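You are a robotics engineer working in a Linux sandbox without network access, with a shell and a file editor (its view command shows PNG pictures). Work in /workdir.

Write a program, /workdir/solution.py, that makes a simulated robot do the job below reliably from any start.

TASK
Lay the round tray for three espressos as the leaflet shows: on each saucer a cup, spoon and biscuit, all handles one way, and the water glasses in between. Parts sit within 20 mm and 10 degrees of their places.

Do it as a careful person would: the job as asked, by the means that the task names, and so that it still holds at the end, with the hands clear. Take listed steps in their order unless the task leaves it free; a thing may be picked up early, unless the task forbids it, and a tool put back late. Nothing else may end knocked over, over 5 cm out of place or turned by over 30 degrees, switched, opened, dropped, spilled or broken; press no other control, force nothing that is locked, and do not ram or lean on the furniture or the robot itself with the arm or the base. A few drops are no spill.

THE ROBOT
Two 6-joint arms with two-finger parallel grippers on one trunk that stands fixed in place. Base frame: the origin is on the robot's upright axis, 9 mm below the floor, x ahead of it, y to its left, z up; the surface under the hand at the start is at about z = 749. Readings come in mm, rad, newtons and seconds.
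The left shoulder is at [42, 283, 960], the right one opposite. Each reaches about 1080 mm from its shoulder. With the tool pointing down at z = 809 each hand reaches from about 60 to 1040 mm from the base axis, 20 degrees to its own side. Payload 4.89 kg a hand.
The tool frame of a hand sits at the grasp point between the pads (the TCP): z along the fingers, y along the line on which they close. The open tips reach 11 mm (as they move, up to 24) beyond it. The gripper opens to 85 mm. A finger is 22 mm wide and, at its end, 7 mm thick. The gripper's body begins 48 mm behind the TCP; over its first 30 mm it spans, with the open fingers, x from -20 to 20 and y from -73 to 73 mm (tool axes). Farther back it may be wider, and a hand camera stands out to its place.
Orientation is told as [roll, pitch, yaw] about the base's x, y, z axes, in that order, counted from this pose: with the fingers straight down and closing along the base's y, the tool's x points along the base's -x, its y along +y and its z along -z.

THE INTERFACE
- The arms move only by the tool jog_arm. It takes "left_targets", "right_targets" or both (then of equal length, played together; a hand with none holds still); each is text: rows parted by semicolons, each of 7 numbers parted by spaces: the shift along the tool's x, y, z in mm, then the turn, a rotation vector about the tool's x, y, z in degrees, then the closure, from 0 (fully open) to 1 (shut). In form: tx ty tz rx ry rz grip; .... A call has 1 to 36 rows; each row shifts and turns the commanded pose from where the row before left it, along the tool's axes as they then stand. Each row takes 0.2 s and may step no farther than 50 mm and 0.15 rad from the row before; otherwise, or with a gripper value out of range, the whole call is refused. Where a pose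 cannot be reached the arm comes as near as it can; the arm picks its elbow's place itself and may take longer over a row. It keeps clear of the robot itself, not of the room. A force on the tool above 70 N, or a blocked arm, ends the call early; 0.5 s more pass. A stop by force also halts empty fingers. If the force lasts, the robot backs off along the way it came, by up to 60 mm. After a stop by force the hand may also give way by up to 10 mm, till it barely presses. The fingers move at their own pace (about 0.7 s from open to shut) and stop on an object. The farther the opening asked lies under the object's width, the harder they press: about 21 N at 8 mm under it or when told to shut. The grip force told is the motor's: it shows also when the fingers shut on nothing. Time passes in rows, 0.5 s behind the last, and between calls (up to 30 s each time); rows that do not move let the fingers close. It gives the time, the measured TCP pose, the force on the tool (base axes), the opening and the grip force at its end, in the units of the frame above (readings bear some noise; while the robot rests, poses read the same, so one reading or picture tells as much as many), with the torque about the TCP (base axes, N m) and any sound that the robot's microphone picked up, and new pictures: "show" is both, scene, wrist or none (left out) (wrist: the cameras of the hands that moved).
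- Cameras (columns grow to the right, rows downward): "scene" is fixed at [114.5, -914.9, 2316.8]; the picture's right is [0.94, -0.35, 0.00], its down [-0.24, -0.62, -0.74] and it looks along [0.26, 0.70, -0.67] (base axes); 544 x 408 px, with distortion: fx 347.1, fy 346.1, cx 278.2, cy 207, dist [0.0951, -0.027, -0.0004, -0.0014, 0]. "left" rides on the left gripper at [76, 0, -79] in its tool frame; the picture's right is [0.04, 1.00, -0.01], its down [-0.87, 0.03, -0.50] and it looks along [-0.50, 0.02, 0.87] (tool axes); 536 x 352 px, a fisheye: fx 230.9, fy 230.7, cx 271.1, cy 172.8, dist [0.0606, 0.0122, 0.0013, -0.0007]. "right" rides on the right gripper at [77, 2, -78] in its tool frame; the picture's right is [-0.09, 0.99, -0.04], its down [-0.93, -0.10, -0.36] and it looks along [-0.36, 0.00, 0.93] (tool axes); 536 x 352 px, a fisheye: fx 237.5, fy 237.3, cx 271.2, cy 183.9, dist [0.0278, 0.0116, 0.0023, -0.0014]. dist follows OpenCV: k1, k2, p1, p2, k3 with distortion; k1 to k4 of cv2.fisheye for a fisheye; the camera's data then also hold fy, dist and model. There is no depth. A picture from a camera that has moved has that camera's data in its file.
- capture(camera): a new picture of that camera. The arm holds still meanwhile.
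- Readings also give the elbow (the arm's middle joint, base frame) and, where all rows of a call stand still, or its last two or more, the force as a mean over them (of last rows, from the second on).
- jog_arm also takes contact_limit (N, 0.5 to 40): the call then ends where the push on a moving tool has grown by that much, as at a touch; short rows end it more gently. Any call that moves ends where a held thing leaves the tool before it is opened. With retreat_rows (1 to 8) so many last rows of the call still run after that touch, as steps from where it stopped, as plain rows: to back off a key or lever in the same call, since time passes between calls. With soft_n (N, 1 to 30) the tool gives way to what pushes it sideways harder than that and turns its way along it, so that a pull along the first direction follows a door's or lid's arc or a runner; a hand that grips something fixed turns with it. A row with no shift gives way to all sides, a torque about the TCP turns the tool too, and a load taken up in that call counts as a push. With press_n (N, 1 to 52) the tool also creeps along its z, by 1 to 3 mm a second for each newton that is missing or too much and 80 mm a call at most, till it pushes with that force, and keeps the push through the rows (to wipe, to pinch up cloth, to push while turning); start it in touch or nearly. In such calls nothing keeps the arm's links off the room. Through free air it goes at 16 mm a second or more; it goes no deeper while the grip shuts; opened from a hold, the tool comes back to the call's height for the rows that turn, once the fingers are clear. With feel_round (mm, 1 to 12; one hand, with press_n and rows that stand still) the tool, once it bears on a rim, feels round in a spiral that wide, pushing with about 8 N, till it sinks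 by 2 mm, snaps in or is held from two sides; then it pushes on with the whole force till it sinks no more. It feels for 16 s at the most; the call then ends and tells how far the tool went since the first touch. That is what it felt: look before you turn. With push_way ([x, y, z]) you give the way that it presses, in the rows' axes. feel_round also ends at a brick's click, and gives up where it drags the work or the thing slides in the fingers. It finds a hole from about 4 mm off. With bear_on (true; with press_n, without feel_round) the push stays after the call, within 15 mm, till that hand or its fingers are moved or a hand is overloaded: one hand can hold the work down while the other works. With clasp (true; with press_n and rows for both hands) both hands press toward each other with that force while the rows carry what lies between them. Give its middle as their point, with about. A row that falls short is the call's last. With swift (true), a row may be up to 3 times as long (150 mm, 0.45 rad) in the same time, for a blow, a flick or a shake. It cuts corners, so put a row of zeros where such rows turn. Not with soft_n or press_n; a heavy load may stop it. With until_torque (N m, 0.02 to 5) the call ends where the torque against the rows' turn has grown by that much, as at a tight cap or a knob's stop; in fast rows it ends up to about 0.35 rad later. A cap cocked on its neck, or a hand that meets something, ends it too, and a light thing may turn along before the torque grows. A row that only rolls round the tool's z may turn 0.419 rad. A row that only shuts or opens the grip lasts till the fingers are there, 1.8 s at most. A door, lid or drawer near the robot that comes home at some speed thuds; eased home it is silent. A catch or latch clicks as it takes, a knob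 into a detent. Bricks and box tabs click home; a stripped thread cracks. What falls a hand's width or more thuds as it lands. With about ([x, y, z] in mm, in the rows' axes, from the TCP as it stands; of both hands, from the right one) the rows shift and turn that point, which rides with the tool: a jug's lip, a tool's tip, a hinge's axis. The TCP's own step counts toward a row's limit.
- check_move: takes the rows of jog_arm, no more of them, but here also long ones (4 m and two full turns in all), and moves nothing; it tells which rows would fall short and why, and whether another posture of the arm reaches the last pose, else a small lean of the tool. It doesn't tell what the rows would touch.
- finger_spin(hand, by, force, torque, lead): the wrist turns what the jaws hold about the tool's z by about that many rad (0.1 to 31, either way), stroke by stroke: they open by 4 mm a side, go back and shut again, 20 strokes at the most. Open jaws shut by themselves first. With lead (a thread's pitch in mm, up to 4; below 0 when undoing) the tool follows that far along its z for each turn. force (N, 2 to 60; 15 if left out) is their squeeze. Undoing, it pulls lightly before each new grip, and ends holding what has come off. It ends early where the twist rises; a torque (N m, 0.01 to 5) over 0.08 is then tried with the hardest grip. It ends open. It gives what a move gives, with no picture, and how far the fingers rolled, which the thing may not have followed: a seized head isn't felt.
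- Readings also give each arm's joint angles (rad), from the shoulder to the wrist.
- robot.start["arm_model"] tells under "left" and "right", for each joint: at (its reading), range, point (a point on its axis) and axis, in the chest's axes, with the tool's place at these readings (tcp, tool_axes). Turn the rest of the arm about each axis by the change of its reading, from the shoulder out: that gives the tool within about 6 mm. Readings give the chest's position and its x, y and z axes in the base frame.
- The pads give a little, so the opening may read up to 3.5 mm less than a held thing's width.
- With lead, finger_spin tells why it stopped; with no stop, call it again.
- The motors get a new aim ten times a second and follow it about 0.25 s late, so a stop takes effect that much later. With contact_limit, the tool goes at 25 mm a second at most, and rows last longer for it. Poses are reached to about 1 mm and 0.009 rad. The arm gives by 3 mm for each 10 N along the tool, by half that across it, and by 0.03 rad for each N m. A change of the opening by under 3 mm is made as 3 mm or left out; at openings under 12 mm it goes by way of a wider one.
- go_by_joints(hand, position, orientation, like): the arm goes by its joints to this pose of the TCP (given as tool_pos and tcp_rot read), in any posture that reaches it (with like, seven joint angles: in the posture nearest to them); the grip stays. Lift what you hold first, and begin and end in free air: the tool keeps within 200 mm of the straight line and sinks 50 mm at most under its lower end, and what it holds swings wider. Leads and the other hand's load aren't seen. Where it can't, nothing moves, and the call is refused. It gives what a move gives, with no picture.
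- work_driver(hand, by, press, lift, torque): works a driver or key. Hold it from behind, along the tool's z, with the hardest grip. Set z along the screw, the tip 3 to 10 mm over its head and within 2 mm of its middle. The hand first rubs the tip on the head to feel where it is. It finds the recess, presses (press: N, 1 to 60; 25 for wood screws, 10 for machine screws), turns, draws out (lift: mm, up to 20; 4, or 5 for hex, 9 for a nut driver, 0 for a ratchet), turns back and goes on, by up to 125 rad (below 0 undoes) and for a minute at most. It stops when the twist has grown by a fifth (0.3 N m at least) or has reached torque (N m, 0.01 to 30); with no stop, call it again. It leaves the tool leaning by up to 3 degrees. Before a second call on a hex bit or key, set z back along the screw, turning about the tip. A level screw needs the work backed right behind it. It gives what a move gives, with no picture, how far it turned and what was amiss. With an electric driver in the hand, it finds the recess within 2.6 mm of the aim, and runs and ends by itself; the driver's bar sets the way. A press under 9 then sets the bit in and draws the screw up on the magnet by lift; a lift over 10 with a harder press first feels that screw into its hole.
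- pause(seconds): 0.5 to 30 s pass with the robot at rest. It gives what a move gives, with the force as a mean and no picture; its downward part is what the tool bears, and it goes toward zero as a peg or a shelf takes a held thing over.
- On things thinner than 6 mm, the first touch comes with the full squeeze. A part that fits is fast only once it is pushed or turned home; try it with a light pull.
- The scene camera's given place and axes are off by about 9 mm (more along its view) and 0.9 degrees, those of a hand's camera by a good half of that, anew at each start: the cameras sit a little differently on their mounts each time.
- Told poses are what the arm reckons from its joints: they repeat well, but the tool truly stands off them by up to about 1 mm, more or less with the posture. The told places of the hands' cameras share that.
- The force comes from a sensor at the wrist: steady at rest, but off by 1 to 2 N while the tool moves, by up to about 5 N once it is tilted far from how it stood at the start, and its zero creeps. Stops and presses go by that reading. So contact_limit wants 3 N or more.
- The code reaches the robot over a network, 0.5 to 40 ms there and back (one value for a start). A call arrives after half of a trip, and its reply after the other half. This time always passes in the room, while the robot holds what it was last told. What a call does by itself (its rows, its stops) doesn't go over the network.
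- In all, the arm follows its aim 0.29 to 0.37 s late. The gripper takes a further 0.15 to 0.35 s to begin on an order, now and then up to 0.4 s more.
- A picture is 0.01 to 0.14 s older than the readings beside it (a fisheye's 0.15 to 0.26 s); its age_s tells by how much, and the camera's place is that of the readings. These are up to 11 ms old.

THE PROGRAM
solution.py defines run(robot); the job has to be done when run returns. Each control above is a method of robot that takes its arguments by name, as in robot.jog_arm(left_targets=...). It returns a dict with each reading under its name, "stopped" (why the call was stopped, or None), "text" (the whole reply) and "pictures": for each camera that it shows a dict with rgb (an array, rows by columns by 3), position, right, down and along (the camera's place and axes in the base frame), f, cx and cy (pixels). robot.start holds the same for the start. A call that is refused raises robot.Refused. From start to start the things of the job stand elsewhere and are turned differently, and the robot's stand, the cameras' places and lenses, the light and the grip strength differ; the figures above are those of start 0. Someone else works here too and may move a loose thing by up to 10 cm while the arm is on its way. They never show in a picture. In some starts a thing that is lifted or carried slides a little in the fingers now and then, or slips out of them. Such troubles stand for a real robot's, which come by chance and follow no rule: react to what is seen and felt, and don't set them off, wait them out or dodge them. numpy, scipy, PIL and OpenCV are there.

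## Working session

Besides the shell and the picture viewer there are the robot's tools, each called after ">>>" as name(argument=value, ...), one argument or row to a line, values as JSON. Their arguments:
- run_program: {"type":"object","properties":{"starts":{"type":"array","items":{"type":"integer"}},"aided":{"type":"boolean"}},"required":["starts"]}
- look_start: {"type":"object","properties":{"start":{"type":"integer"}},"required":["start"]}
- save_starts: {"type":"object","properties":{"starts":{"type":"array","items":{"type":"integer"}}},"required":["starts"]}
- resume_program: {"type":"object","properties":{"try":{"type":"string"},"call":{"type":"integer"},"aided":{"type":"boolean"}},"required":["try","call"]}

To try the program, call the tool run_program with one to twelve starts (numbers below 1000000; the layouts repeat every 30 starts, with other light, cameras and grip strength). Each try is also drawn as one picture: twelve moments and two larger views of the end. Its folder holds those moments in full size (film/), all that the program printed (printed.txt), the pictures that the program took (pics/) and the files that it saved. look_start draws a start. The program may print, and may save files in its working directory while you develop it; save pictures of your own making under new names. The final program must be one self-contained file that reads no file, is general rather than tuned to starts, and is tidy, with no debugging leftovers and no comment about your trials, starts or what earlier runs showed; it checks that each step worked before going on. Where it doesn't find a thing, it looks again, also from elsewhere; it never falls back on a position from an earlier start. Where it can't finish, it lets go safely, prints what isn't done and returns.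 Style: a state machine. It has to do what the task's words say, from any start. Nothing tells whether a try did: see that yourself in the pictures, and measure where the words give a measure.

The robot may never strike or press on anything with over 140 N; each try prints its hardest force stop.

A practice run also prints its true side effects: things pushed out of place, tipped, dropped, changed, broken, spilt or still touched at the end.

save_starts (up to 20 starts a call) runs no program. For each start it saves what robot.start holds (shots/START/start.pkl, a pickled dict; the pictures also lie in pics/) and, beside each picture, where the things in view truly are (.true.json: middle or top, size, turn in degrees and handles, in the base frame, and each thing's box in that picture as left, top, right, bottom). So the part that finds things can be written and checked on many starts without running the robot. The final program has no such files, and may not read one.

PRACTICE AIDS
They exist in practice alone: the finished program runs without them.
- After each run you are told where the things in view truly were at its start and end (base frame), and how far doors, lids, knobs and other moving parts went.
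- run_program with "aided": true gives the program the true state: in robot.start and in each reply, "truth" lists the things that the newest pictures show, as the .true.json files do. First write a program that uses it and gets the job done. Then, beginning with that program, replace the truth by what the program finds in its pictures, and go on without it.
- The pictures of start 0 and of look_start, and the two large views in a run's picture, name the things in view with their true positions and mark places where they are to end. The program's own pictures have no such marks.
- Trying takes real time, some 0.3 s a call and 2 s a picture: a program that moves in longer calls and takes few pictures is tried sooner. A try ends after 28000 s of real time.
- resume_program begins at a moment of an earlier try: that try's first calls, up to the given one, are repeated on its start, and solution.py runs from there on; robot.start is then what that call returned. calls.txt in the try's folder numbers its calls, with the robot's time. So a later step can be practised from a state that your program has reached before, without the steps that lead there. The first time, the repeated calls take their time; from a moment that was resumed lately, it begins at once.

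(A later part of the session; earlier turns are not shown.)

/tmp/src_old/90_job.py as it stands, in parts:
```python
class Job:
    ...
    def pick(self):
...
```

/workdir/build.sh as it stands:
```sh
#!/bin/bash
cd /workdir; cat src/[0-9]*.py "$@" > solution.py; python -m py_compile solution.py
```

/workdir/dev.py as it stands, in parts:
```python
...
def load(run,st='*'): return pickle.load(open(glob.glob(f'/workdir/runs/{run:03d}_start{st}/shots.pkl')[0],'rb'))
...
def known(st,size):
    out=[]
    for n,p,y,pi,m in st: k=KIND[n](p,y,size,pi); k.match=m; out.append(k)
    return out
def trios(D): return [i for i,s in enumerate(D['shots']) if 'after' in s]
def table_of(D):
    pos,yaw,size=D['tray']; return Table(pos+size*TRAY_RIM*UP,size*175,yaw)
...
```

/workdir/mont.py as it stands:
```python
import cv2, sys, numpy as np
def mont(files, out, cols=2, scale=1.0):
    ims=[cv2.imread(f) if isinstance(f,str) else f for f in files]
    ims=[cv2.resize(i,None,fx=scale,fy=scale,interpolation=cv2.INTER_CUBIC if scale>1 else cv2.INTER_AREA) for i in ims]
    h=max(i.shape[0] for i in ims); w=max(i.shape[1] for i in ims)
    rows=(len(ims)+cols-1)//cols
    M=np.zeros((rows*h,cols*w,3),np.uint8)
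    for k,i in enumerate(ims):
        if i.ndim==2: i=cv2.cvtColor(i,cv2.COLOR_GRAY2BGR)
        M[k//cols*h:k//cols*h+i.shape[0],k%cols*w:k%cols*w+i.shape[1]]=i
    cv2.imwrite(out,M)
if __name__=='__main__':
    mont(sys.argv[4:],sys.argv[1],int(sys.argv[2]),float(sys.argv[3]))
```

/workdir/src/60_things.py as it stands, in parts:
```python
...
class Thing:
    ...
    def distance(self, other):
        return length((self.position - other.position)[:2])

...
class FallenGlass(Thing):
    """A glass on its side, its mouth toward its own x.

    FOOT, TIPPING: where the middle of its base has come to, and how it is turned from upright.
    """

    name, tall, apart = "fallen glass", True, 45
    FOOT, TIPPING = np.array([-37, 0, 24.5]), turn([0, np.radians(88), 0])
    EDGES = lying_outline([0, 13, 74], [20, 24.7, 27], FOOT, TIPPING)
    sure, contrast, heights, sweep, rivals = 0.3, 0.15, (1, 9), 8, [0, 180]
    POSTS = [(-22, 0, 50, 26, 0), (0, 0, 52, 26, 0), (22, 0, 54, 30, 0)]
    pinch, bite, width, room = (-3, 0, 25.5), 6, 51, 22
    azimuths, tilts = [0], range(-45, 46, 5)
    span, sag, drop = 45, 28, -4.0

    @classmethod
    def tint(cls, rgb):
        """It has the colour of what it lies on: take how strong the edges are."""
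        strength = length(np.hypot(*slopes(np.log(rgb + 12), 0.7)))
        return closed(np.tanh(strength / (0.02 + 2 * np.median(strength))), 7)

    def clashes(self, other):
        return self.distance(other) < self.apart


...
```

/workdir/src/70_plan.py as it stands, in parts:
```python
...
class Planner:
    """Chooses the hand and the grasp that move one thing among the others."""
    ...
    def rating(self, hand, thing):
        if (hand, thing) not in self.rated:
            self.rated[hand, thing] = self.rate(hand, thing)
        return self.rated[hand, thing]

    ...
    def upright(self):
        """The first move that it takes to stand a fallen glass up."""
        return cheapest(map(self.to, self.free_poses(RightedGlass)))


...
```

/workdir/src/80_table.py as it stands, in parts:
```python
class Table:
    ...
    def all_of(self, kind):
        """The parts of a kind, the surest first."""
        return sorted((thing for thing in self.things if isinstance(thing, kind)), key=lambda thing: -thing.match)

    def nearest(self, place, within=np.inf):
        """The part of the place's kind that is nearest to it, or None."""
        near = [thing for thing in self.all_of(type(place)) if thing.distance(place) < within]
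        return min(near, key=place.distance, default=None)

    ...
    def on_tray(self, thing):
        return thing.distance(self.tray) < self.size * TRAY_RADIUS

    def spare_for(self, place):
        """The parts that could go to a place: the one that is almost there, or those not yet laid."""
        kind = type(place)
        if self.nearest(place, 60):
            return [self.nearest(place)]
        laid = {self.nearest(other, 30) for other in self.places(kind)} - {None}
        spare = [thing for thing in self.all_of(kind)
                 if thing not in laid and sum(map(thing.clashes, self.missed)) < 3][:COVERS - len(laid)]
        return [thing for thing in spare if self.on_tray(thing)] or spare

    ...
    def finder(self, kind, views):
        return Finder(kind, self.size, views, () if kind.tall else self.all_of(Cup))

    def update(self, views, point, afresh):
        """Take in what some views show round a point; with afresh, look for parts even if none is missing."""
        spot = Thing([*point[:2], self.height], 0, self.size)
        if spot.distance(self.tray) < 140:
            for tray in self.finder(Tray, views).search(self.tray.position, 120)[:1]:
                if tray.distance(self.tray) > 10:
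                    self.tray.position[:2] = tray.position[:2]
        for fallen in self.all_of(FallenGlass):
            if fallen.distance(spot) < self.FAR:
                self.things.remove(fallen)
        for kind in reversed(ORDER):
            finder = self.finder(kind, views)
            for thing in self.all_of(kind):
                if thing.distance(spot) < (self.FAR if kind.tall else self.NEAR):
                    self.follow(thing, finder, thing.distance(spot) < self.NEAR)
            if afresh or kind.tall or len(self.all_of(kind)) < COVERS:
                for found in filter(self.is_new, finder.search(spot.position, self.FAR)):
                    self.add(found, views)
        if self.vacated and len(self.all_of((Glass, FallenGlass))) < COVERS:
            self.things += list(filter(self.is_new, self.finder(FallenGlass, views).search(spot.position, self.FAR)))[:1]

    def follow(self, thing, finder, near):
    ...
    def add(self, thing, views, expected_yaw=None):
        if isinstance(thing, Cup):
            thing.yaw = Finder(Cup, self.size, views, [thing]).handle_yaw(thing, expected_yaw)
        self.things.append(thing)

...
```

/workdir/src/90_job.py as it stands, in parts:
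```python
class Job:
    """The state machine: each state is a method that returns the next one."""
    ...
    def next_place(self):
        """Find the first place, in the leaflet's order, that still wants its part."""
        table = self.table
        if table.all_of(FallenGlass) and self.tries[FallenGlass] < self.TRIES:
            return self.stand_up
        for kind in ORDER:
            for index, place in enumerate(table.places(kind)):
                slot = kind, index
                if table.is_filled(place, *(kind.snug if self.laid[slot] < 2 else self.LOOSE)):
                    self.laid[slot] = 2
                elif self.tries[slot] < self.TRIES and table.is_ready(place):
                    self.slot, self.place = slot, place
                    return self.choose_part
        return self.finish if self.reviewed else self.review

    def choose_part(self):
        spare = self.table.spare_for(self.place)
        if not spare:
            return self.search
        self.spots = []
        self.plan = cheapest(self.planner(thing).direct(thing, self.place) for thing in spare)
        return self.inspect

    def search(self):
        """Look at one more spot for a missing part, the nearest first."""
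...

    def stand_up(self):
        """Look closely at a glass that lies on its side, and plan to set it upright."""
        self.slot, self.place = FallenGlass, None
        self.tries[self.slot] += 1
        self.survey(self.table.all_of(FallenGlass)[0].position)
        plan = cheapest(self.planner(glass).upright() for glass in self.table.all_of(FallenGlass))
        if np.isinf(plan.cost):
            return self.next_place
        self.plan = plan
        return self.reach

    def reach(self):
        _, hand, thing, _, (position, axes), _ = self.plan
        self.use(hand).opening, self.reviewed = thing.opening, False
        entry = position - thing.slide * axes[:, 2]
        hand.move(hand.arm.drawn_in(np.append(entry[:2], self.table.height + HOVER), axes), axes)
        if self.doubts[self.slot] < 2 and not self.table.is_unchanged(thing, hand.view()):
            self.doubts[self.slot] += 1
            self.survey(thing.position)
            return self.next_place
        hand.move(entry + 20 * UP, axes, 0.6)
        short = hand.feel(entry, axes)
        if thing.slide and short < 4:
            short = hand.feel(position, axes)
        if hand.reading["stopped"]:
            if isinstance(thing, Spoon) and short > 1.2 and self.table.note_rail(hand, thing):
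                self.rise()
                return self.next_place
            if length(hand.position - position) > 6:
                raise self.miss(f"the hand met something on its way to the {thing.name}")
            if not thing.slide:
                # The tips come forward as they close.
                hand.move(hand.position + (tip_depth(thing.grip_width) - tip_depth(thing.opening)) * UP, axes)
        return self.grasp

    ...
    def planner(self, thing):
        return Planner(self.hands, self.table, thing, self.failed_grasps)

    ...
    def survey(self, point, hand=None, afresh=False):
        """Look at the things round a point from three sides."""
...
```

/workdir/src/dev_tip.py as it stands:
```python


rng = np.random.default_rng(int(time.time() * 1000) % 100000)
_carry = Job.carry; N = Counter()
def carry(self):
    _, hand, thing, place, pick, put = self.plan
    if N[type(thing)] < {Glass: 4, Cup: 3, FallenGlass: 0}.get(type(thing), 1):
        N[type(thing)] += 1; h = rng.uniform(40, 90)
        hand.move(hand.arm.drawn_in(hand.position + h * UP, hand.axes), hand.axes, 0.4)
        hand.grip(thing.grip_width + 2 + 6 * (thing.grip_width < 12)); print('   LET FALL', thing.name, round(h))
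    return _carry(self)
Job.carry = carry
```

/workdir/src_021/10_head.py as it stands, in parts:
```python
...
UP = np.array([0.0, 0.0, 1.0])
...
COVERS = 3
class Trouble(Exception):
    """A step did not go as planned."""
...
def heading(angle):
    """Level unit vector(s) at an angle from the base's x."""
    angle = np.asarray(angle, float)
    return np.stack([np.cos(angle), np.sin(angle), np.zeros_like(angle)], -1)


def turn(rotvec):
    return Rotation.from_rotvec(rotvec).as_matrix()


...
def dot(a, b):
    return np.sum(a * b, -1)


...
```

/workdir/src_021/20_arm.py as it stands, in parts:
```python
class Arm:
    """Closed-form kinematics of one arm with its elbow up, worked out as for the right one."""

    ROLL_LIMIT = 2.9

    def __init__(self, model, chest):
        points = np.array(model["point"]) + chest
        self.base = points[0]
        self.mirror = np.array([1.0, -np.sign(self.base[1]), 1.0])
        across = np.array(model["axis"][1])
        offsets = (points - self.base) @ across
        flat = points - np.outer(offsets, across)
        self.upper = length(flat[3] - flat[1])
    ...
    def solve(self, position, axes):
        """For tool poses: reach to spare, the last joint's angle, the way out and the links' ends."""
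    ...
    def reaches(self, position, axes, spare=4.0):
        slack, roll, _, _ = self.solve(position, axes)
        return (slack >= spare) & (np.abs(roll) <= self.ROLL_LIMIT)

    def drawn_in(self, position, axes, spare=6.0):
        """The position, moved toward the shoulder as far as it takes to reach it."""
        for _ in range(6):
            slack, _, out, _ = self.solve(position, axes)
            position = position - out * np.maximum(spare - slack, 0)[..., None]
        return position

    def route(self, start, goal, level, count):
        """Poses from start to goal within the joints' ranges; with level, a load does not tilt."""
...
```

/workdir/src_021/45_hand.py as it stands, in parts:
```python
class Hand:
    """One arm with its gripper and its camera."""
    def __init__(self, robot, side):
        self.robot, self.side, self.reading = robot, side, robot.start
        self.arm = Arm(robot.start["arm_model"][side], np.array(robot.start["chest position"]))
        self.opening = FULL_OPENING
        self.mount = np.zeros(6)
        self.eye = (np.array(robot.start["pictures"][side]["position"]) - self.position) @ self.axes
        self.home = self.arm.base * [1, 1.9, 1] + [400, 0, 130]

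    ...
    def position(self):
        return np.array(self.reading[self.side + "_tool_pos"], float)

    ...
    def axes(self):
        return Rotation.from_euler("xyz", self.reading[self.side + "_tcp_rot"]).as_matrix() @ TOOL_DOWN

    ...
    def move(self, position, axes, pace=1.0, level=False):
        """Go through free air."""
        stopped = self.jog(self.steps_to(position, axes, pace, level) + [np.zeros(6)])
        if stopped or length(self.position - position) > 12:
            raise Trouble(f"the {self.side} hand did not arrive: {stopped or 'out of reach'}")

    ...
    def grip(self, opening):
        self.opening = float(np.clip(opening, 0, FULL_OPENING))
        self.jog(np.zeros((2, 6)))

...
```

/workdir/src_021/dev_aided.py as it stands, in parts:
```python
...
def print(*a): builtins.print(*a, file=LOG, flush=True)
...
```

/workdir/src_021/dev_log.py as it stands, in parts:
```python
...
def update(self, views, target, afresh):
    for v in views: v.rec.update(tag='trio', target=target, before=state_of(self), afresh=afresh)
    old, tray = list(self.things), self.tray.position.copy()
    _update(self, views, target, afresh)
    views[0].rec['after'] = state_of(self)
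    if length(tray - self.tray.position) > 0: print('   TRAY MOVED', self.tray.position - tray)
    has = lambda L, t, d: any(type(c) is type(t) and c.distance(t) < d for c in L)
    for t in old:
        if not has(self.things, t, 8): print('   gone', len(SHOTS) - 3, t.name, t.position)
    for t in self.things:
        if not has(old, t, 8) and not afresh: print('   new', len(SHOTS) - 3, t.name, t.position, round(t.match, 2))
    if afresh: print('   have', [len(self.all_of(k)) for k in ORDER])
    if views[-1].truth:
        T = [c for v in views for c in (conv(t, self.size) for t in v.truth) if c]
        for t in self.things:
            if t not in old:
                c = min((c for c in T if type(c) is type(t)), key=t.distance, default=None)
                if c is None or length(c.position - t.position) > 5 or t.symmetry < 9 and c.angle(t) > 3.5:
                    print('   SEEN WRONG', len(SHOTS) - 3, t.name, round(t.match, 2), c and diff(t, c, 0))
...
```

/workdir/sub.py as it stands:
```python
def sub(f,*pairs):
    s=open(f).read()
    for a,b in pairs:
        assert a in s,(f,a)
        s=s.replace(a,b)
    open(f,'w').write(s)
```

```bash
cd /workdir; for s in 216 204 208 203; do echo == $s; grep -v " have \|touch\|SOUND\|carry:\|STOP " runs/023_start$s/log.txt | sed -E 's/ERR.*true//; s/ +/ /g; s/\[ /[/g; s/([0-9]{2})\.[0-9]*/\1/g' | awk '$1>560' | head -48 | tr '\n' ';' | cut -c1-2300; echo; done
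```

```text
== 216
593 new 99 spoon [697 -426 764] 0.33;679 spoon 2 right cost 5.3 w 0.1 [-2.8 -0.1 -1. ] 0.7;702 LET FALL biscuit 56;712 new 125 biscuit [741 -574 768] 0.29;751 biscuit 0 right cost 1.4 w -0.0 [1.7 0.5 -1.5] -0.8;784 new 139 biscuit [687 -571 768] 0.26;821 biscuit 1 right cost 1.4 w -0.0 [2.7 0.3 -2.5] 1.2;862 biscuit 2 right cost 3.0 w -0.0 [2.5 0.7 -2.5] 0.2;887 LET FALL cup 65;897 new 160 cup [947 -582 759 ] 0.28;919 LET FALL cup 74;929 new 167 cup [952 -583 757] 0.29;950 LET FALL cup 82;999 cup 0 right cost 0.1 w 0.1 [-1.1 -0.1 0.4] -0.8;1019 reach: the hand met something on its way to the cup;1068 cup 1 right cost 0.1 w 0.1 [1. 0. 0.4] 0.2;1077 SEEN WRONG 198 biscuit 0.27 [-0.5 -0.8 0.3] 3.7;1678 LET FALL glass 57;1687 new 331 glass [813 -506 757] 0.45;1706 LET FALL glass 44;1715 new 338 glass [813 -507 757] 0.45;1734 LET FALL glass 70;1743 new 345 glass [813 -507 757] 0.44;1762 LET FALL glass 54;1771 new 352 glass [812 -507 757] 0.44;1808 glass 0 right cost 0.0 w -0.7 [-0.4 -0.1 0.3] -0.0;1845 glass 1 right cost 0.0 w -0.7 [-1. -0.4 0.3] 0.0;1886 new 373 fallen glass [950 154 764 ] 0.06;1886 SEEN WRONG 373 fallen glass 0.06 None;1895 SEEN WRONG 376 fallen glass 0.14 None;1907 changed 379 fallen glass;1914 SEEN WRONG 380 fallen glass 0.2 None;1923 SEEN WRONG 383 fallen glass 0.17 None;1930 changed 386 fallen glass;1937 SEEN WRONG 387 fallen glass 0.21 None;1946 SEEN WRONG 390 fallen glass 0.22 None;1989 SEEN WRONG 393 fallen glass 0.2 None;1989 fallen glass STOPOVER left cost 0.2 w -0.5 ERR [0.4 -0. -0.8] -0.4 0.2;1998 SEEN WRONG 396 fallen glass 0.15 None;2041 SEEN WRONG 399 fallen glass 0.23 None;2041 fallen glass STOPOVER left cost 0.3 w -0.8 ERR [0.1 0.3 2.6] -0.6 0.23;2050 SEEN WRONG 402 fallen glass 0.16 None;2093 SEEN WRONG 405 fallen glass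 0.22 None;2093 fallen glass STOPOVER left cost 0.3 w -0.8 ERR [-0.2 -0.2 0. ] -0.9 0.22;2102 SEEN WRONG 408 fallen glass 0.15 None;2145 SEEN WRONG 411 fallen glass 0.22 None;2145 fallen glass STOPOVER left cost 0.3 w -0.8 ERR [1. -0. -0.8] -1.1 0.22;2154 SEEN WRONG 414 fallen glass 0.2 None;

== 204
566 LET FALL biscuit 88;576 new 95 biscuit [784 -398 765 ] 0.22;617 biscuit 0 right cost 1.4 w -0.0 [1.2 -0.4 -2.6] -0.2;661 biscuit 1 right cost 1.4 w -0.0 [2.9 -0.6 -2.6] 0.8;703 biscuit 2 right cost 1.8 w -0.0 [2.2 -1.8 -2.6] -1.2;735 LET FALL cup 43;746 new 123 cup [986 -311 754] 0.33;775 LET FALL cup 87;786 new 130 cup [986 -310 754] 0.33;815 LET FALL cup 49;826 new 137 cup [983 -309 754] 0.34;875 cup STOPOVER right cost 1.7 w -0.6 [-0. -0.3 -0.9] -1.0;928 cup 0 left cost 0.1 w -0.2 [-0.1 0.4 0.3] 1.8;971 new 158 cup [985 -391 753] 0.32;1011 cup 1 right cost 0.1 w -0.2 [-0.5 0.2 0.3] -1.2;1056 cup 2 right cost 0.1 w 0.1 [0.1 0.7 0.3] -1.2;1088 LET FALL glass 60;1099 new 179 glass [942 323 753] 0.42;1121 LET FALL glass 55;1132 new 186 glass [942 323 754] 0.42;1154 LET FALL glass 66;1166 new 193 glass [942 324 754] 0.41;1187 LET FALL glass 63;1199 new 200 glass [943 324 754] 0.43;1237 glass 0 left cost 0.0 w -1.0 [0.4 0.5 -0.9] -0.0;1284 glass 1 right cost 0.0 w -0.7 [-0.2 0.4 -0.9] -0.0;1324 glass 2 right cost 0.0 w 0.4 [0.1 -0.5 -0.9] -0.0;1359 END cpu 207 heading -2.8;

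== 208
567 biscuit 0 right cost 1.7 w -0.6 [6.4 -1.3 -2.8] -1.2;613 biscuit 1 right cost 1.6 w -0.6 [5.5 0.2 -2.8] -3.2;653 biscuit 2 right cost 1.6 w -0.6 [3.9 -0.1 -1.8] 3.8;679 LET FALL cup 42;690 new 116 cup [976 -399 745] 0.31;710 LET FALL cup 41;722 new 123 cup [979 -401 745] 0.3;743 LET FALL cup 45;754 new 130 cup [984 -401 744] 0.29;795 cup 0 right cost 0.1 w -0.1 [1. 1. 0.2] 0.8;839 cup 1 right cost 0.0 w 0.3 [0.1 1.2 0.2] 0.8;882 cup 2 right cost 0.1 w -1.0 [-0.1 0.8 0.2] -0.2;914 LET FALL glass 76;960 LET FALL glass 78;970 new 165 glass [874 -303 744] 0.44;996 LET FALL glass 65;1006 new 172 fallen glass [833 -260 748] 0.08;1006 SEEN WRONG 172 fallen glass 0.08 None;1016 SEEN WRONG 175 fallen glass 0.09 None;1028 SEEN WRONG 178 fallen glass 0.1 None;1040 SEEN WRONG 181 fallen glass 0.11 None;1051 SEEN WRONG 184 fallen glass 0.11 None;1064 SEEN WRONG 187 fallen glass 0.12 None;1075 SEEN WRONG 190 fallen glass 0.15 None;1086 SEEN WRONG 193 fallen glass 0.13 None;1097 SEEN WRONG 196 fallen glass 0.13 None;1108 SEEN WRONG 199 fallen glass 0.12 None;1119 SEEN WRONG 202 fallen glass 0.13 None;1130 SEEN WRONG 205 fallen glass 0.03 None;1150 LET FALL glass 49;1161 new 209 glass [880 -216 744] 0.44;1161 SEEN WRONG 209 fallen glass 0.08 None;1171 SEEN WRONG 212 fallen glass 0.09 None;1208 glass 0 right cost 0.1 w -0.2 [-0.2 0.3 0.3] 0.0;1335 gone 240 fallen glass [835 -260 745];1335 SEEN WRONG 240 fallen glass 0.01 None;1400 gone 252 fallen glass [739 -203 724];1438 SEEN WRONG 258 fallen glass 0.01 None;1494 gone 267 fallen glass [834 -261 746];1523 SEEN WRONG 273 fallen glass 0.04 None;1550 gone 279 fallen glass [740 -422 726];1550 SEEN WRONG 279 fallen glass 0.03 None;1563 SEEN WRONG 282 fallen glass 0.02 None;1576 gone 285 fallen glass [721 -421 724];1589 SEEN WRONG 288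 fallen glass 0.03 None;1603 gone 291 fallen glass [740 -422 726];1603 SEEN WRONG 291 fallen glass 0.03 None;1631 gone 297 fallen glass [834 -260 745];

== 203
582 spoon 2 right cost 2.8 w 1.7 [-2.2 -3.3 -1. ] 3.5;608 LET FALL biscuit 84;618 new 106 biscuit [853 -316 765] 0.21;661 biscuit 0 right cost 1.6 w -0.2 [3. 0. -1.5] -1.0;707 biscuit 1 right cost 1.7 w -0.2 [6.9 -0.9 -2.5] -0.0;751 biscuit 2 right cost 1.6 w -0.2 [3. 0.6 -1.5] 2.0;793 LET FALL cup 71;802 new 134 cup [1039 -294 756 ] 0.3;830 LET FALL cup 40;840 new 141 cup [1042 -202 755] 0.3;867 LET FALL cup 75;876 new 148 cup [1039 -198 755] 0.31;920 cup STOPOVER right cost 3.3 w -0.3 [1.6 -1.4 0.7] 1.0;969 cup 0 left cost 0.0 w -0.3 [0.3 -1. 0.5] 2.0;1020 cup 1 right cost 0.5 w 0.3 [-0.6 -0.9 0.5] -0.0;1066 cup 2 right cost 0.7 w -0.3 [1.2 -0.8 0.5] 1.0;1098 LET FALL glass 77;1109 new 183 glass [843 389 756 ] 0.44;1130 LET FALL glass 68;1141 new 190 fallen glass [762 431 759] 0.03;1141 SEEN WRONG 190 fallen glass 0.03 None;1152 SEEN WRONG 193 fallen glass 0.14 None;1199 SEEN WRONG 197 fallen glass 0.15 None;1199 fallen glass STOPOVER left cost 0.1 w 0.3 ERR [0.9 1. 0.4] 0.0 0.15;1208 SEEN WRONG 200 fallen glass 0.17 None;1252 SEEN WRONG 204 fallen glass 0.18 None;1252 fallen glass STOPOVER left cost 0.1 w 0.3 ERR [-2.5 -4.7 1.1] 0.7 0.18;1262 SEEN WRONG 207 fallen glass 0.16 None;1307 SEEN WRONG 211 fallen glass 0.15 None;1307 fallen glass STOPOVER left cost 0.1 w -0.6 ERR [2.9 3.7 -0.4] -0.4 0.15;1317 SEEN WRONG 214 fallen glass 0.15 None;1362 gone 218 fallen glass [763 432 757];1362 new 218 fallen glass [757 421 758] 0.15;1362 SEEN WRONG 218 fallen glass 0.15 None;1362 fallen glass STOPOVER left cost 0.1 w 0.3 ERR [-7.3 -9.9 1.1] 0.7 0.15;1371 SEEN WRONG 221 fallen glass 0.14 None;1415 gone 225 fallen glass [758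 421 758];1415 new 225 fallen glass [752 409 758 ] 0.16;1415 SEEN WRONG 225 fallen glass 0.16 None;1415 fallen glass STOPOVER left cost 0.1 w 0.3 ERR [-7.9 -11 -0.8] 1.5 0.16;1425 SEEN WRONG 228 fallen glass 0.17 None;1471 SEEN WRONG 232 fallen glass 0.17 None;1471 fallen glass STOPOVER left cost 0.1 w 0.3 ERR [-0.9 -0.3 -0.8] 1.1 0.17;1480 SEEN WRONG 235 fallen glass 0.18 None;1525 SEEN WRONG 239 fallen glass 0.17 None;1525 fallen glass STOPOVER left cost 0.1 w 0.6 ERR [0.9 -0.8 0. ] 1.0 0.17;1535 SEEN WRONG 242 fallen glass 0.17 None;1579 SEEN WRONG 246 fallen glass 0.18 None;
```

```bash
cd /workdir && awk '$1>1140 && $1<1210' runs/023_start203/log.txt | cut -c1-260; awk '$1>1940 && $1<1995' runs/023_start216/log.txt | cut -c1-260; echo; awk '$1>905 && $1<1010' runs/023_start208/log.txt | cut -c1-160; echo; awk '$1>945 && $1<1100' runs/023_start216/log.txt | cut -c1-160; grep -h "have" runs/023_start216/log.txt | awk '{print $1,$3$4$5$6$7}' | uniq -f1 | head
```

```text
1141    new 190 fallen glass [762.1 431.  759.5] 0.03
1141    SEEN WRONG 190 fallen glass 0.03 None
1152    SEEN WRONG 193 fallen glass 0.14 None
1176 carry: the left hand did not arrive: out of reach
1199    SEEN WRONG 197 fallen glass 0.15 None
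1199 fallen glass STOPOVER left cost 0.1 w 0.3 ERR [0.9 1.  0.4] 0.0 0.15
1208    SEEN WRONG 200 fallen glass 0.17 None
1946    SEEN WRONG 390 fallen glass 0.22 None
1967 carry: the left hand did not arrive: out of reach
1989    SEEN WRONG 393 fallen glass 0.2 None
1989 fallen glass STOPOVER left cost 0.2 w -0.5 ERR [ 0.4 -0.  -0.8] -0.4 0.2

914    LET FALL glass 76
915 carry: the glass slipped out
960    LET FALL glass 78
962 carry: the glass slipped out
970    new 165 glass [ 874.6 -303.8  744.4] 0.44
996    LET FALL glass 65
998 carry: the glass slipped out
1006    new 172 fallen glass [ 833.6 -260.6  748.6] 0.08
1006    SEEN WRONG 172 fallen glass 0.08 None

950    LET FALL cup 82
951 carry: the cup slipped out
999 cup 0 right cost 0.1 w 0.1 ERR [-0.3  0.1  0. ] 1.2 0.23 true [-1.1 -0.1  0.4] -0.8
1019    touch pick 11.7
1019 reach: the hand met something on its way to the cup
1045    touch pick 5.8
1058    touch put 9.0
1068 cup 1 right cost 0.1 w 0.1 ERR [ 0.3 -0.3  0.4] 0.2 0.18 true [1.  0.  0.4] 0.2
1077    have [3, 3, 3, 2, 3]
1077    SEEN WRONG 198 biscuit 0.27 [-0.5 -0.8  0.3] 3.7
1090    have [3, 3, 3, 2, 3]
76 [3,0,0,0,1]
104 [3,4,3,0,2]
116 [3,4,3,2,3]
133 [3,4,3,3,3]
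1077 [3,3,3,2,3]
2369 [3,3,3,2,2]
```

```bash
cd /workdir && ls runs/023_start203/ && grep -n -E " 11(6[5-9]|7[0-9])\.[0-9]" runs/023_start203/calls.txt | cut -c1-420; cat dev.py | head -40; sed -n 1,14p t15.py
```

```text
calls.txt
film
film.png
log.txt
pics
printed.txt
shots.pkl
solution.py
602:602 1165.8 s jog_arm
603:603 1167.5 s jog_arm
604:604 1169.6 s jog_arm
605:605 1174.7 s jog_arm
606:606 1175.6 s jog_arm
607:607 1177.8 s jog_arm
import pickle,glob,time,sys
from mont import mont
for f in sorted(glob.glob('/workdir/src/[0-9]*.py')): exec(compile(open(f).read(),f,'exec'))
np.set_printoptions(precision=1,suppress=True,linewidth=200)
def conv(t, s):
    for K in ORDER:
        if K.name in t['name']:
            p = np.array(t['centre'][:2] + [t['foot_top_z'][0]]); y = np.radians(t['yaw'])
            if K is Cup: p -= 11 * s * heading(y)
            if K is Spoon: p[2] = t['centre'][2] - 5.5
            if K is Biscuit: p[2] = t['centre'][2] - 4.5
            k = K(p, y, s); k.t = t
            return k
def load(run,st='*'): return pickle.load(open(glob.glob(f'/workdir/runs/{run:03d}_start{st}/shots.pkl')[0],'rb'))
def V(s,m=None): return View({**s['pic'],'rgb':cv2.imdecode(s['pic']['rgb'],1)},*s['pose'],s['opening'],s['mount'] if m is None else m)
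def things(s,size): return [c for c in (conv(t,size) for t in s['truth']) if c]
def bgr(im): return np.ascontiguousarray(im.clip(0,255)[...,::-1].astype(np.uint8))
def crop(v,p,half=60,n=300):
    d=p-v.position; d/=length(d); r=np.cross(d,UP); r/=length(r); u=np.cross(r,d)
    a=np.linspace(-half,half,n)
    return bgr(v.sample(p+a[None,:,None]*r-a[:,None,None]*u)[0])
KIND={K.name:K for K in ORDER}
def known(st,size):
    out=[]
    for n,p,y,pi,m in st: k=KIND[n](p,y,size,pi); k.match=m; out.append(k)
    return out
def trios(D): return [i for i,s in enumerate(D['shots']) if 'after' in s]
def table_of(D):
    pos,yaw,size=D['tray']; return Table(pos+size*TRAY_RIM*UP,size*175,yaw)
def label(im,t): cv2.putText(im,t,(2,12),0,.4,(0,0,255)); return im
from dev import *
import copy,os
from multiprocessing import Pool
cv2.setNumThreads(1); np.set_printoptions(precision=2)
def collect(K,pat='runs/01[78]_*/shots.pkl'):
    out=[]
    for f in sorted(glob.glob(pat)):
        D=pickle.load(open(f,'rb')); done=set()
        if not D['tray']: continue
        size=D['tray'][2]; S=D['shots']
        for n,i in enumerate(trios(D)):
            T=things(S[i],size); c=np.append(S[i]['target'][:2],D['tray'][0][2])
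            near=[t for t in T if type(t) is K and length((t.position-c)[:2])<90 and not any(K in(Spoon,Biscuit) and o is not t and type(o) in(Spoon,Biscuit,Cup) and o.distance(t)<(55 if type(o) is Cup or length((t.position-D['tray'][0])[:2])<180 else 30) for o in T)]
            key=tuple(tuple(np.round(t.position/6)) for t in near)
```

```bash
cd /workdir && sed -i 's/KIND={K.name:K for K in ORDER}/KIND={K.name:K for K in (RightedGlass,FallenGlass)+ORDER}/' dev.py && cat >> dev.py <<'E'
class FakeRobot:
    start=pickle.load(open(sorted(glob.glob('/workdir/shots/*/start.pkl'))[0],'rb'))
def hands(): return [Hand(FakeRobot,s) for s in('left','right')]
def table_at(D,i):
    t=table_of(D); S=D['shots']; t.things=known(S[i]['after'],t.size)
    first=[j for j in trios(D) if not S[j]['afresh']][0]
    t.vacated=[k for k in known(S[first]['before'],t.size) if k.bite and not t.nearest(k,20)]
    return t
E
cat > t32.py <<'E'
from dev import *
for st,i in ((203,193),(216,390),(208,175)):
    D=load(23,st); t=table_at(D,i); H=hands(); g=t.all_of(FallenGlass)[0]; t0=time.time()
    P=Planner(H,t,g,[]); p=P.upright(); print(st,g.position,np.degrees(g.yaw),p.cost,time.time()-t0)
    if p.hand:
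        print(type(p.place),p.place.position,p.pick[0],p.pick[1][:,2],p.put[0],p.put[1][:,2]); a=p.hand.arm
        ends=[(a.drawn_in(np.append(q[:2],880),f),f) for q,f in(p.pick,p.put)]
        pos,fr=a.route(*ends,True,12); sl,ro,_,_=a.solve(pos,fr); print(sl,ro,fr[:,:,2].T,sep='\n')
    else:
        print([(k.name,k.position) for k in t.things if k.distance(g)<130]); print([P.rating(h,g)[0] for h in H])
E
python t32.py
```

```text
203 [760.6 431.7 757.7] 152.74074074074073 0.07250753337317317 0.9293365478515625
<class 'dev.RightedGlass'> [601.8 448.7 757.5] [761.1 431.4 798.1] [ 0.2 -0.1 -1. ] [600.1 435.1 795.8] [ 0.1  1.  -0.2]
[246.6 228.7 215.  206.9 205.4 210.7 223.1 242.2 267.8 299.3 336.3 377.6]
[-0.7 -0.8 -0.9 -0.9 -1.  -1.  -1.1 -1.1 -1.1 -1.2 -1.2 -1.4]
[[ 0.2  0.  -0.1 -0.2 -0.2 -0.3 -0.3 -0.2 -0.2 -0.1  0.   0.1]
 [-0.1 -0.   0.1  0.2  0.3  0.4  0.6  0.7  0.8  0.9  0.9  1. ]
 [-1.  -1.  -1.  -1.  -0.9 -0.9 -0.8 -0.7 -0.6 -0.5 -0.3 -0.2]]
216 [950.3 159.9 760.3] 91.91111111111114 0.2401313843921581 1.1236555576324463
<class 'dev.RightedGlass'> [762.7 228.6 757.9] [950.3 160.6 800.2] [ 0.  -0.3 -1. ] [759.2 241.7 796.8] [ 0.2 -0.9 -0.3]
[  6.   22.7  20.   20.   20.   20.   20.   20.   29.7  96.  184.8 290.2]
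[-1.5 -1.1 -0.8 -0.5 -0.2  0.1  0.3  0.5  0.6  0.8  1.   1.5]
[[ 0.   0.  -0.  -0.1 -0.3 -0.4 -0.5 -0.5 -0.5 -0.3 -0.   0.2]
 [-0.3 -0.1  0.   0.1  0.1  0.  -0.2 -0.4 -0.6 -0.8 -0.9 -0.9]
 [-1.  -1.  -1.  -1.  -1.  -0.9 -0.8 -0.8 -0.7 -0.5 -0.4 -0.3]]
208 [ 833.6 -260.2  748.2] 139.31851851851854 inf 0.9404468536376953
[('glass', array([ 880. , -215.4,  744.7])), ('fallen glass', array([ 833.6, -260.2,  748.2]))]
[array([inf, inf, inf, inf, inf, inf, inf, inf, inf, inf, inf, inf, inf, inf, inf, inf, inf, inf, inf, inf, inf, inf, inf, inf, inf, inf, inf, inf, inf, inf, inf, inf, inf, inf, inf, inf, inf, inf]), array([inf, inf, inf, inf, inf, inf, inf, inf, inf, inf, inf, inf, inf, inf, inf, inf, inf, inf, inf, inf, inf, inf, inf, inf, inf, inf, inf, inf, inf, inf, inf, inf, inf, inf, inf, inf, inf, inf])]
```

```bash
cd /workdir && python - <<'E'
from dev import *
np.set_printoptions(precision=2)
print(np.array(FakeRobot.start['arm_model']['right']['range']).T)
from sub import sub
sub('src/20_arm.py',("    ROLL_LIMIT = 2.9\n","    # How far the last joint may turn, and the sine of the tool's lean out of the arm's plane.\n    ROLL_LIMIT, SIDE_LIMIT = 2.9, 0.8\n"),
("""        slack, roll, _, _ = self.solve(position, axes)
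        return (slack >= spare) & (np.abs(roll) <= self.ROLL_LIMIT)""",
"""        slack, roll, out, _ = self.solve(position, axes)
        sideways = dot(axes[..., 2], np.cross(UP, out))
        return (slack >= spare) & (np.abs(roll) <= self.ROLL_LIMIT) & (np.abs(sideways) <= self.SIDE_LIMIT)"""))
sub('src/80_table.py',("fallen.distance(spot) < self.FAR","fallen.distance(spot) < self.NEAR"),
("""        if self.vacated and len(self.all_of((Glass, FallenGlass))) < COVERS:
            self.things += list(filter(self.is_new, self.finder(FallenGlass, views).search(spot.position, self.FAR)))[:1]
""","""        if self.vacated and len(self.all_of(Glass)) < COVERS:
            for found in filter(self.is_new, self.finder(FallenGlass, views).search(spot.position, self.FAR)):
                if found.position[2] > self.height - 5:
                    self.add(found, views)
"""),
("""        spare = [thing for thing in self.all_of(kind)
                 if thing not in laid and sum(map(thing.clashes, self.missed)) < 3][:COVERS - len(laid)]
""","""        spare = [thing for thing in self.worth_a_try(kind) if thing not in laid][:COVERS - len(laid)]
"""),
("""    def spare_for(self""",'''    def worth_a_try(self, kind):
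        """The parts of a kind, without those at which the fingers keep failing."""
        return [thing for thing in self.all_of(kind) if sum(map(thing.clashes, self.missed)) < 3]

    def spare_for(self'''))
s=open('src/90_job.py').read()
a=s.index('    def stand_up'); b=s.index('    def reach(self)')
s=s[:a]+'''    def stand_up(self):
        """Look closely at a glass that lies on its side, and plan to set it upright."""
        glass = self.table.worth_a_try(FallenGlass)[0]
        self.tries[self.slot] += 1
        self.survey(glass.position)
        glass = self.table.nearest(glass, 40)
        if glass is None:
            return self.next_place
        self.plan = self.planner(glass).upright()
        if np.isinf(self.plan.cost):
            self.table.missed.append(glass)
            raise Trouble("no grasp stands the fallen glass up")
        return self.reach

'''+s[b:]
open('src/90_job.py','w').write(s)
sub('src/90_job.py',("""        if table.all_of(FallenGlass) and self.tries[FallenGlass] < self.TRIES:
            return self.stand_up
""",""),("""            return self.search
        self.spots = []""","""            return self.stand_up if isinstance(self.place, Glass) and self.table.worth_a_try(FallenGlass) else self.search
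        self.spots = []"""))
E
python t32.py | cut -c1-200
cat > t33.py <<'E'
from dev import *
D=load(23,203); t=table_at(D,193); H=hands(); t.things=[k for k in t.things if t.on_tray(k)]
for p in [(800,430),(950,430),(1030,-250),(950,-450),(880,-200)]:
    r=[]
    for y in range(0,360,45):
        g=FallenGlass([*p,757],np.radians(y),t.size); pl=Planner(H,t,g,[]).upright(); r.append(round(pl.cost,1))
    print(p,r)
E
time python t33.py
```

```text
[[-2.97 -1.66  0.    0.03 -1.15 -2.97 -3.05]
 [ 2.97  1.95  0.    2.86  4.76  2.97  3.05]]
203 [760.6 431.7 757.7] 152.74074074074073 0.4063331716271324 0.7081489562988281
<class 'dev.RightedGlass'> [713.4 357.4 757.9] [758. 433. 797.] [ 0.4 -0.2 -0.9] [703.5 365.  799.7] [ 0.7 -0.5 -0.5]
[305.4 288.9 260.7 229.  202.4 188.5 192.4 216.5 261.2 323.  389.  430.5]
[-0.7 -0.4 -0.1  0.1  0.4  0.6  0.8  1.   1.2  1.5  1.9  2.4]
[[ 0.4  0.3  0.2  0.  -0.1 -0.2 -0.2 -0.1  0.1  0.3  0.5  0.7]
 [-0.2 -0.1  0.   0.  -0.1 -0.2 -0.4 -0.5 -0.6 -0.7 -0.7 -0.5]
 [-0.9 -1.  -1.  -1.  -1.  -1.  -0.9 -0.9 -0.8 -0.7 -0.6 -0.5]]
216 [950.3 159.9 760.3] 91.91111111111114 0.4218665109102957 0.8769016265869141
<class 'dev.RightedGlass'> [955.1 197.6 757.5] [950.2 163.  799.3] [ 0.  -0.4 -0.9] [946.2 188.7 798.7] [ 0.6  0.6 -0.5]
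[15.1 20.  20.  20.  20.  20.  20.  20.  34.2 51.4 66.1 74.1]
[-1.5 -1.6 -1.6 -1.6 -1.7 -1.7 -1.8 -1.8 -1.9 -2.1 -2.2 -2.4]
[[ 0.  -0.  -0.  -0.   0.   0.1  0.2  0.2  0.3  0.4  0.5  0.6]
 [-0.4 -0.3 -0.2 -0.   0.1  0.2  0.4  0.5  0.5  0.6  0.6  0.6]
 [-0.9 -1.  -1.  -1.  -1.  -1.  -0.9 -0.9 -0.8 -0.7 -0.6 -0.5]]
208 [ 833.6 -260.2  748.2] 139.31851851851854 inf 0.7377560138702393
[('glass', array([ 880. , -215.4,  744.7])), ('fallen glass', array([ 833.6, -260.2,  748.2]))]
[array([inf, inf, inf, inf, inf, inf, inf, inf, inf, inf, inf, inf, inf, inf, inf, inf, inf, inf, inf, inf, inf, inf, inf, inf, inf, inf, inf, inf, inf, inf, inf, inf, inf, inf, inf, inf, inf, inf]), 
(800, 430) [np.float64(1.3), np.float64(0.6), np.float64(0.4), np.float64(0.4), np.float64(0.4), np.float64(0.4), np.float64(0.4), np.float64(0.5)]
(950, 430) [np.float64(1.9), np.float64(0.8), np.float64(0.4), np.float64(0.4), np.float64(0.4), np.float64(0.4), np.float64(0.4), np.float64(0.8)]
(1030, -250) [np.float64(2.5), np.float64(2.5), inf, np.float64(0.9), np.float64(0.4), np.float64(0.4), inf, np.float64(2.8)]
(950, -450) [np.float64(2.5), np.float64(2.5), np.float64(0.4), np.float64(0.4), np.float64(0.4), np.float64(0.4), np.float64(0.5), np.float64(2.5)]
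(880, -200) [np.float64(2.5), np.float64(2.5), np.float64(0.4), np.float64(0.4), np.float64(0.4), np.float64(0.4), np.float64(0.4), np.float64(0.7)]
real	0m27.445s
user	0m26.200s
sys	0m1.428s
```

```bash
cd /workdir && python - <<'E'
from sub import sub
sub('src/20_arm.py',("2.9, 0.8\n","2.9, 0.87\n"))
sub('src/60_things.py',("    azimuths, tilts = [0], range(-45, 46, 5)","    azimuths, tilts, crosses = [0], range(-42, 43, 7), [-20, 0, 20]"))
sub('src/dev_log.py',("            if t not in old:","            if t not in old and type(t) is not FallenGlass:"))
E
for s in 216 204 208 203; do echo == $s; grep -v " have \|SOUND\|slipped out\|STOP " runs/023_start$s/log.txt | sed -E 's/ERR.*true//; s/ +/ /g; s/\[ /[/g; s/([0-9]{2})\.[0-9]*/\1/g' | awk '$1<600 && $1>100' | tr '\n' ';' | cut -c1-1500; echo; done
```

```text
== 216
104 SEEN WRONG 19 spoon 0.2 [0.4 0.6 -12] 1.2;116 SEEN WRONG 22 cup 0.25 [-4. 1.8 3.4] -1.0;116 SEEN WRONG 22 cup 0.18 [-1.9 -1.1 0. ] -145;175 LET FALL saucer 84;194 new 32 saucer [746 247 757] 0.37;247 saucer 0 right cost 1.0 w 3.1 [-1.7 0.9 0.3] 0.0;299 saucer 1 left cost 1.0 w 2.0 [1.6 5.7 0.3] 0.0;354 saucer 2 left cost 1.0 w 2.8 [0.6 0.6 0.3] 0.0;376 touch pick 4.3;404 LET FALL spoon 42;413 SEEN WRONG 64 biscuit 0.05 [-2.7 -3.2 -2. ] -90;413 SEEN WRONG 64 spoon 0.2 [-2.6 -1.9 5.5] -0.4;460 spoon 0 right cost 3.2 w -0.3 [-3.9 -2.2 -1. ] 7.7;495 spoon 0 right cost 1.9 w -0.3 [-3.8 -0.5 -1. ] 1.7;534 spoon 1 right cost 6.8 w -0.3 [-2.8 0.8 -0. ] 0.7;543 gone 88 spoon [727 -449 766];543 new 88 spoon [682 -468 763] 0.33;555 SEEN WRONG 91 spoon 0.28 [-0.9 0.1 -7.7] -0.1;563 touch pick 13;584 carry: the right hand did not arrive: stopped in row 6 (right hand): the held thing left the tool; the commanded pose is now the measured one;593 new 99 spoon [697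 -426 764] 0.33;

== 204
109 SEEN WRONG 19 spoon 0.13 [0.8 -0.8 -16] -0.1;121 SEEN WRONG 22 spoon 0.2 [-2.3 -1.1 -7.3] -5.2;172 LET FALL saucer 64;183 new 32 saucer [701 411 755] 0.37;230 saucer 0 left cost 1.0 w 2.4 [0.7 0.1 -0.9] 0.0;276 saucer 1 left cost 1.0 w 2.1 [0.4 -0.3 -0.9] -0.0;323 saucer 2 left cost 1.0 w 1.4 [4.5 -5. -0.9] -0.0;340 SEEN WRONG 56 spoon 0.11 [-3.5 0. 0.2] -4.8;366 LET FALL spoon 85;383 SEEN WRONG 60 spoon 0.11 [-6.1 -0.4 9.6] -7.3;427 spoon 0 right cost 1.4 w -0.1 [-5.7 -1.8 -2.1] 5.3;448 touch pick 4.3;491 spoon 1 right cost 9.0 w -0.1 [-4.3 -0.2 -1.1] 3.3;500 gone 81 spoon [800 -278 761];500 new 81 spoon [705 -280 763] 0.26;540 spoon 2 right cost 1.2 w -0.1 [-4.6 -1.1 -1.1] 4.3;566 LET FALL biscuit 88;576 new 95 biscuit [784 -398 765 ] 0.22;

== 208
170 LET FALL saucer 42;182 new 32 saucer [739 425 745] 0.41;228 saucer 0 left cost 0.9 w 1.1 [1.4 -0.4 0.3] -0.0;275 saucer 1 left cost 0.9 w 2.6 [-1.7 -0.1 0.3] -0.0;323 saucer 2 left cost 0.9 w 2.6 [1. 1. 0.3] -0.0;357 LET FALL spoon 67;367 new 60 spoon [755 -260 751] 0.32;412 spoon 0 right cost 0.9 w -0.4 [-2.1 -0.7 -0.3] 2.3;454 spoon 1 right cost 0.8 w -0.4 [-2.3 -2.2 -1.3] 1.3;495 spoon 2 right cost 1.4 w 0.0 [-3.8 -1.8 -1.3] 3.3;518 LET FALL biscuit 71;529 new 88 biscuit [717 -386 753] 0.29;567 biscuit 0 right cost 1.7 w -0.6 [6.4 -1.3 -2.8] -1.2;

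== 203
107 SEEN WRONG 19 biscuit 0.0 [-3.3 -1.8 -7.8] 89;192 LET FALL saucer 47;204 new 38 saucer [599 442 757] 0.41;251 saucer 0 left cost 0.9 w 2.3 [1.8 0.6 0.7] 0.0;297 saucer 1 left cost 0.9 w 1.0 [2.3 0.6 0.7] 0.0;344 saucer 2 left cost 0.9 w 2.3 [1.4 -0.8 0.7] -0.0;353 SEEN WRONG 62 spoon 0.23 [0.6 -1.6 -9.8] 1.2;374 LET FALL spoon 56;387 new 66 spoon [777 -187 760] 0.33;435 spoon 0 left cost 1.1 w 0.0 [-1.7 -1.1 0. ] 2.5;464 touch pick 4.3;483 touch pick 5.2;524 spoon 1 right cost 2.1 w 2.4 [-0.4 -1. 0. ] 0.5;544 touch pick 5.8;582 spoon 2 right cost 2.8 w 1.7 [-2.2 -3.3 -1. ] 3.5;
```

```bash
cd /workdir && cat > src/dev_tip.py <<'E'


rng = np.random.default_rng(int(time.time() * 1000) % 100000)
_carry = Job.carry; N = Counter()
def carry(self):
    _, hand, thing, place, pick, put = self.plan
    N[type(thing)] += 1
    if type(thing) is Glass and N[Glass] < 8 and N[FallenGlass] < 2:
        h = rng.uniform(50, 70); a = turn(0.25 * heading(rng.uniform(0, 7))) @ hand.axes
        hand.move(hand.arm.drawn_in(hand.position + h * UP, a), a, 0.4)
        hand.grip(thing.grip_width + 8); print('   LET FALL', thing.name, round(h))
    return _carry(self)
Job.carry = carry
E
./build.sh src/dev_log.py src/dev_tip.py
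```

```text
(no output)
```

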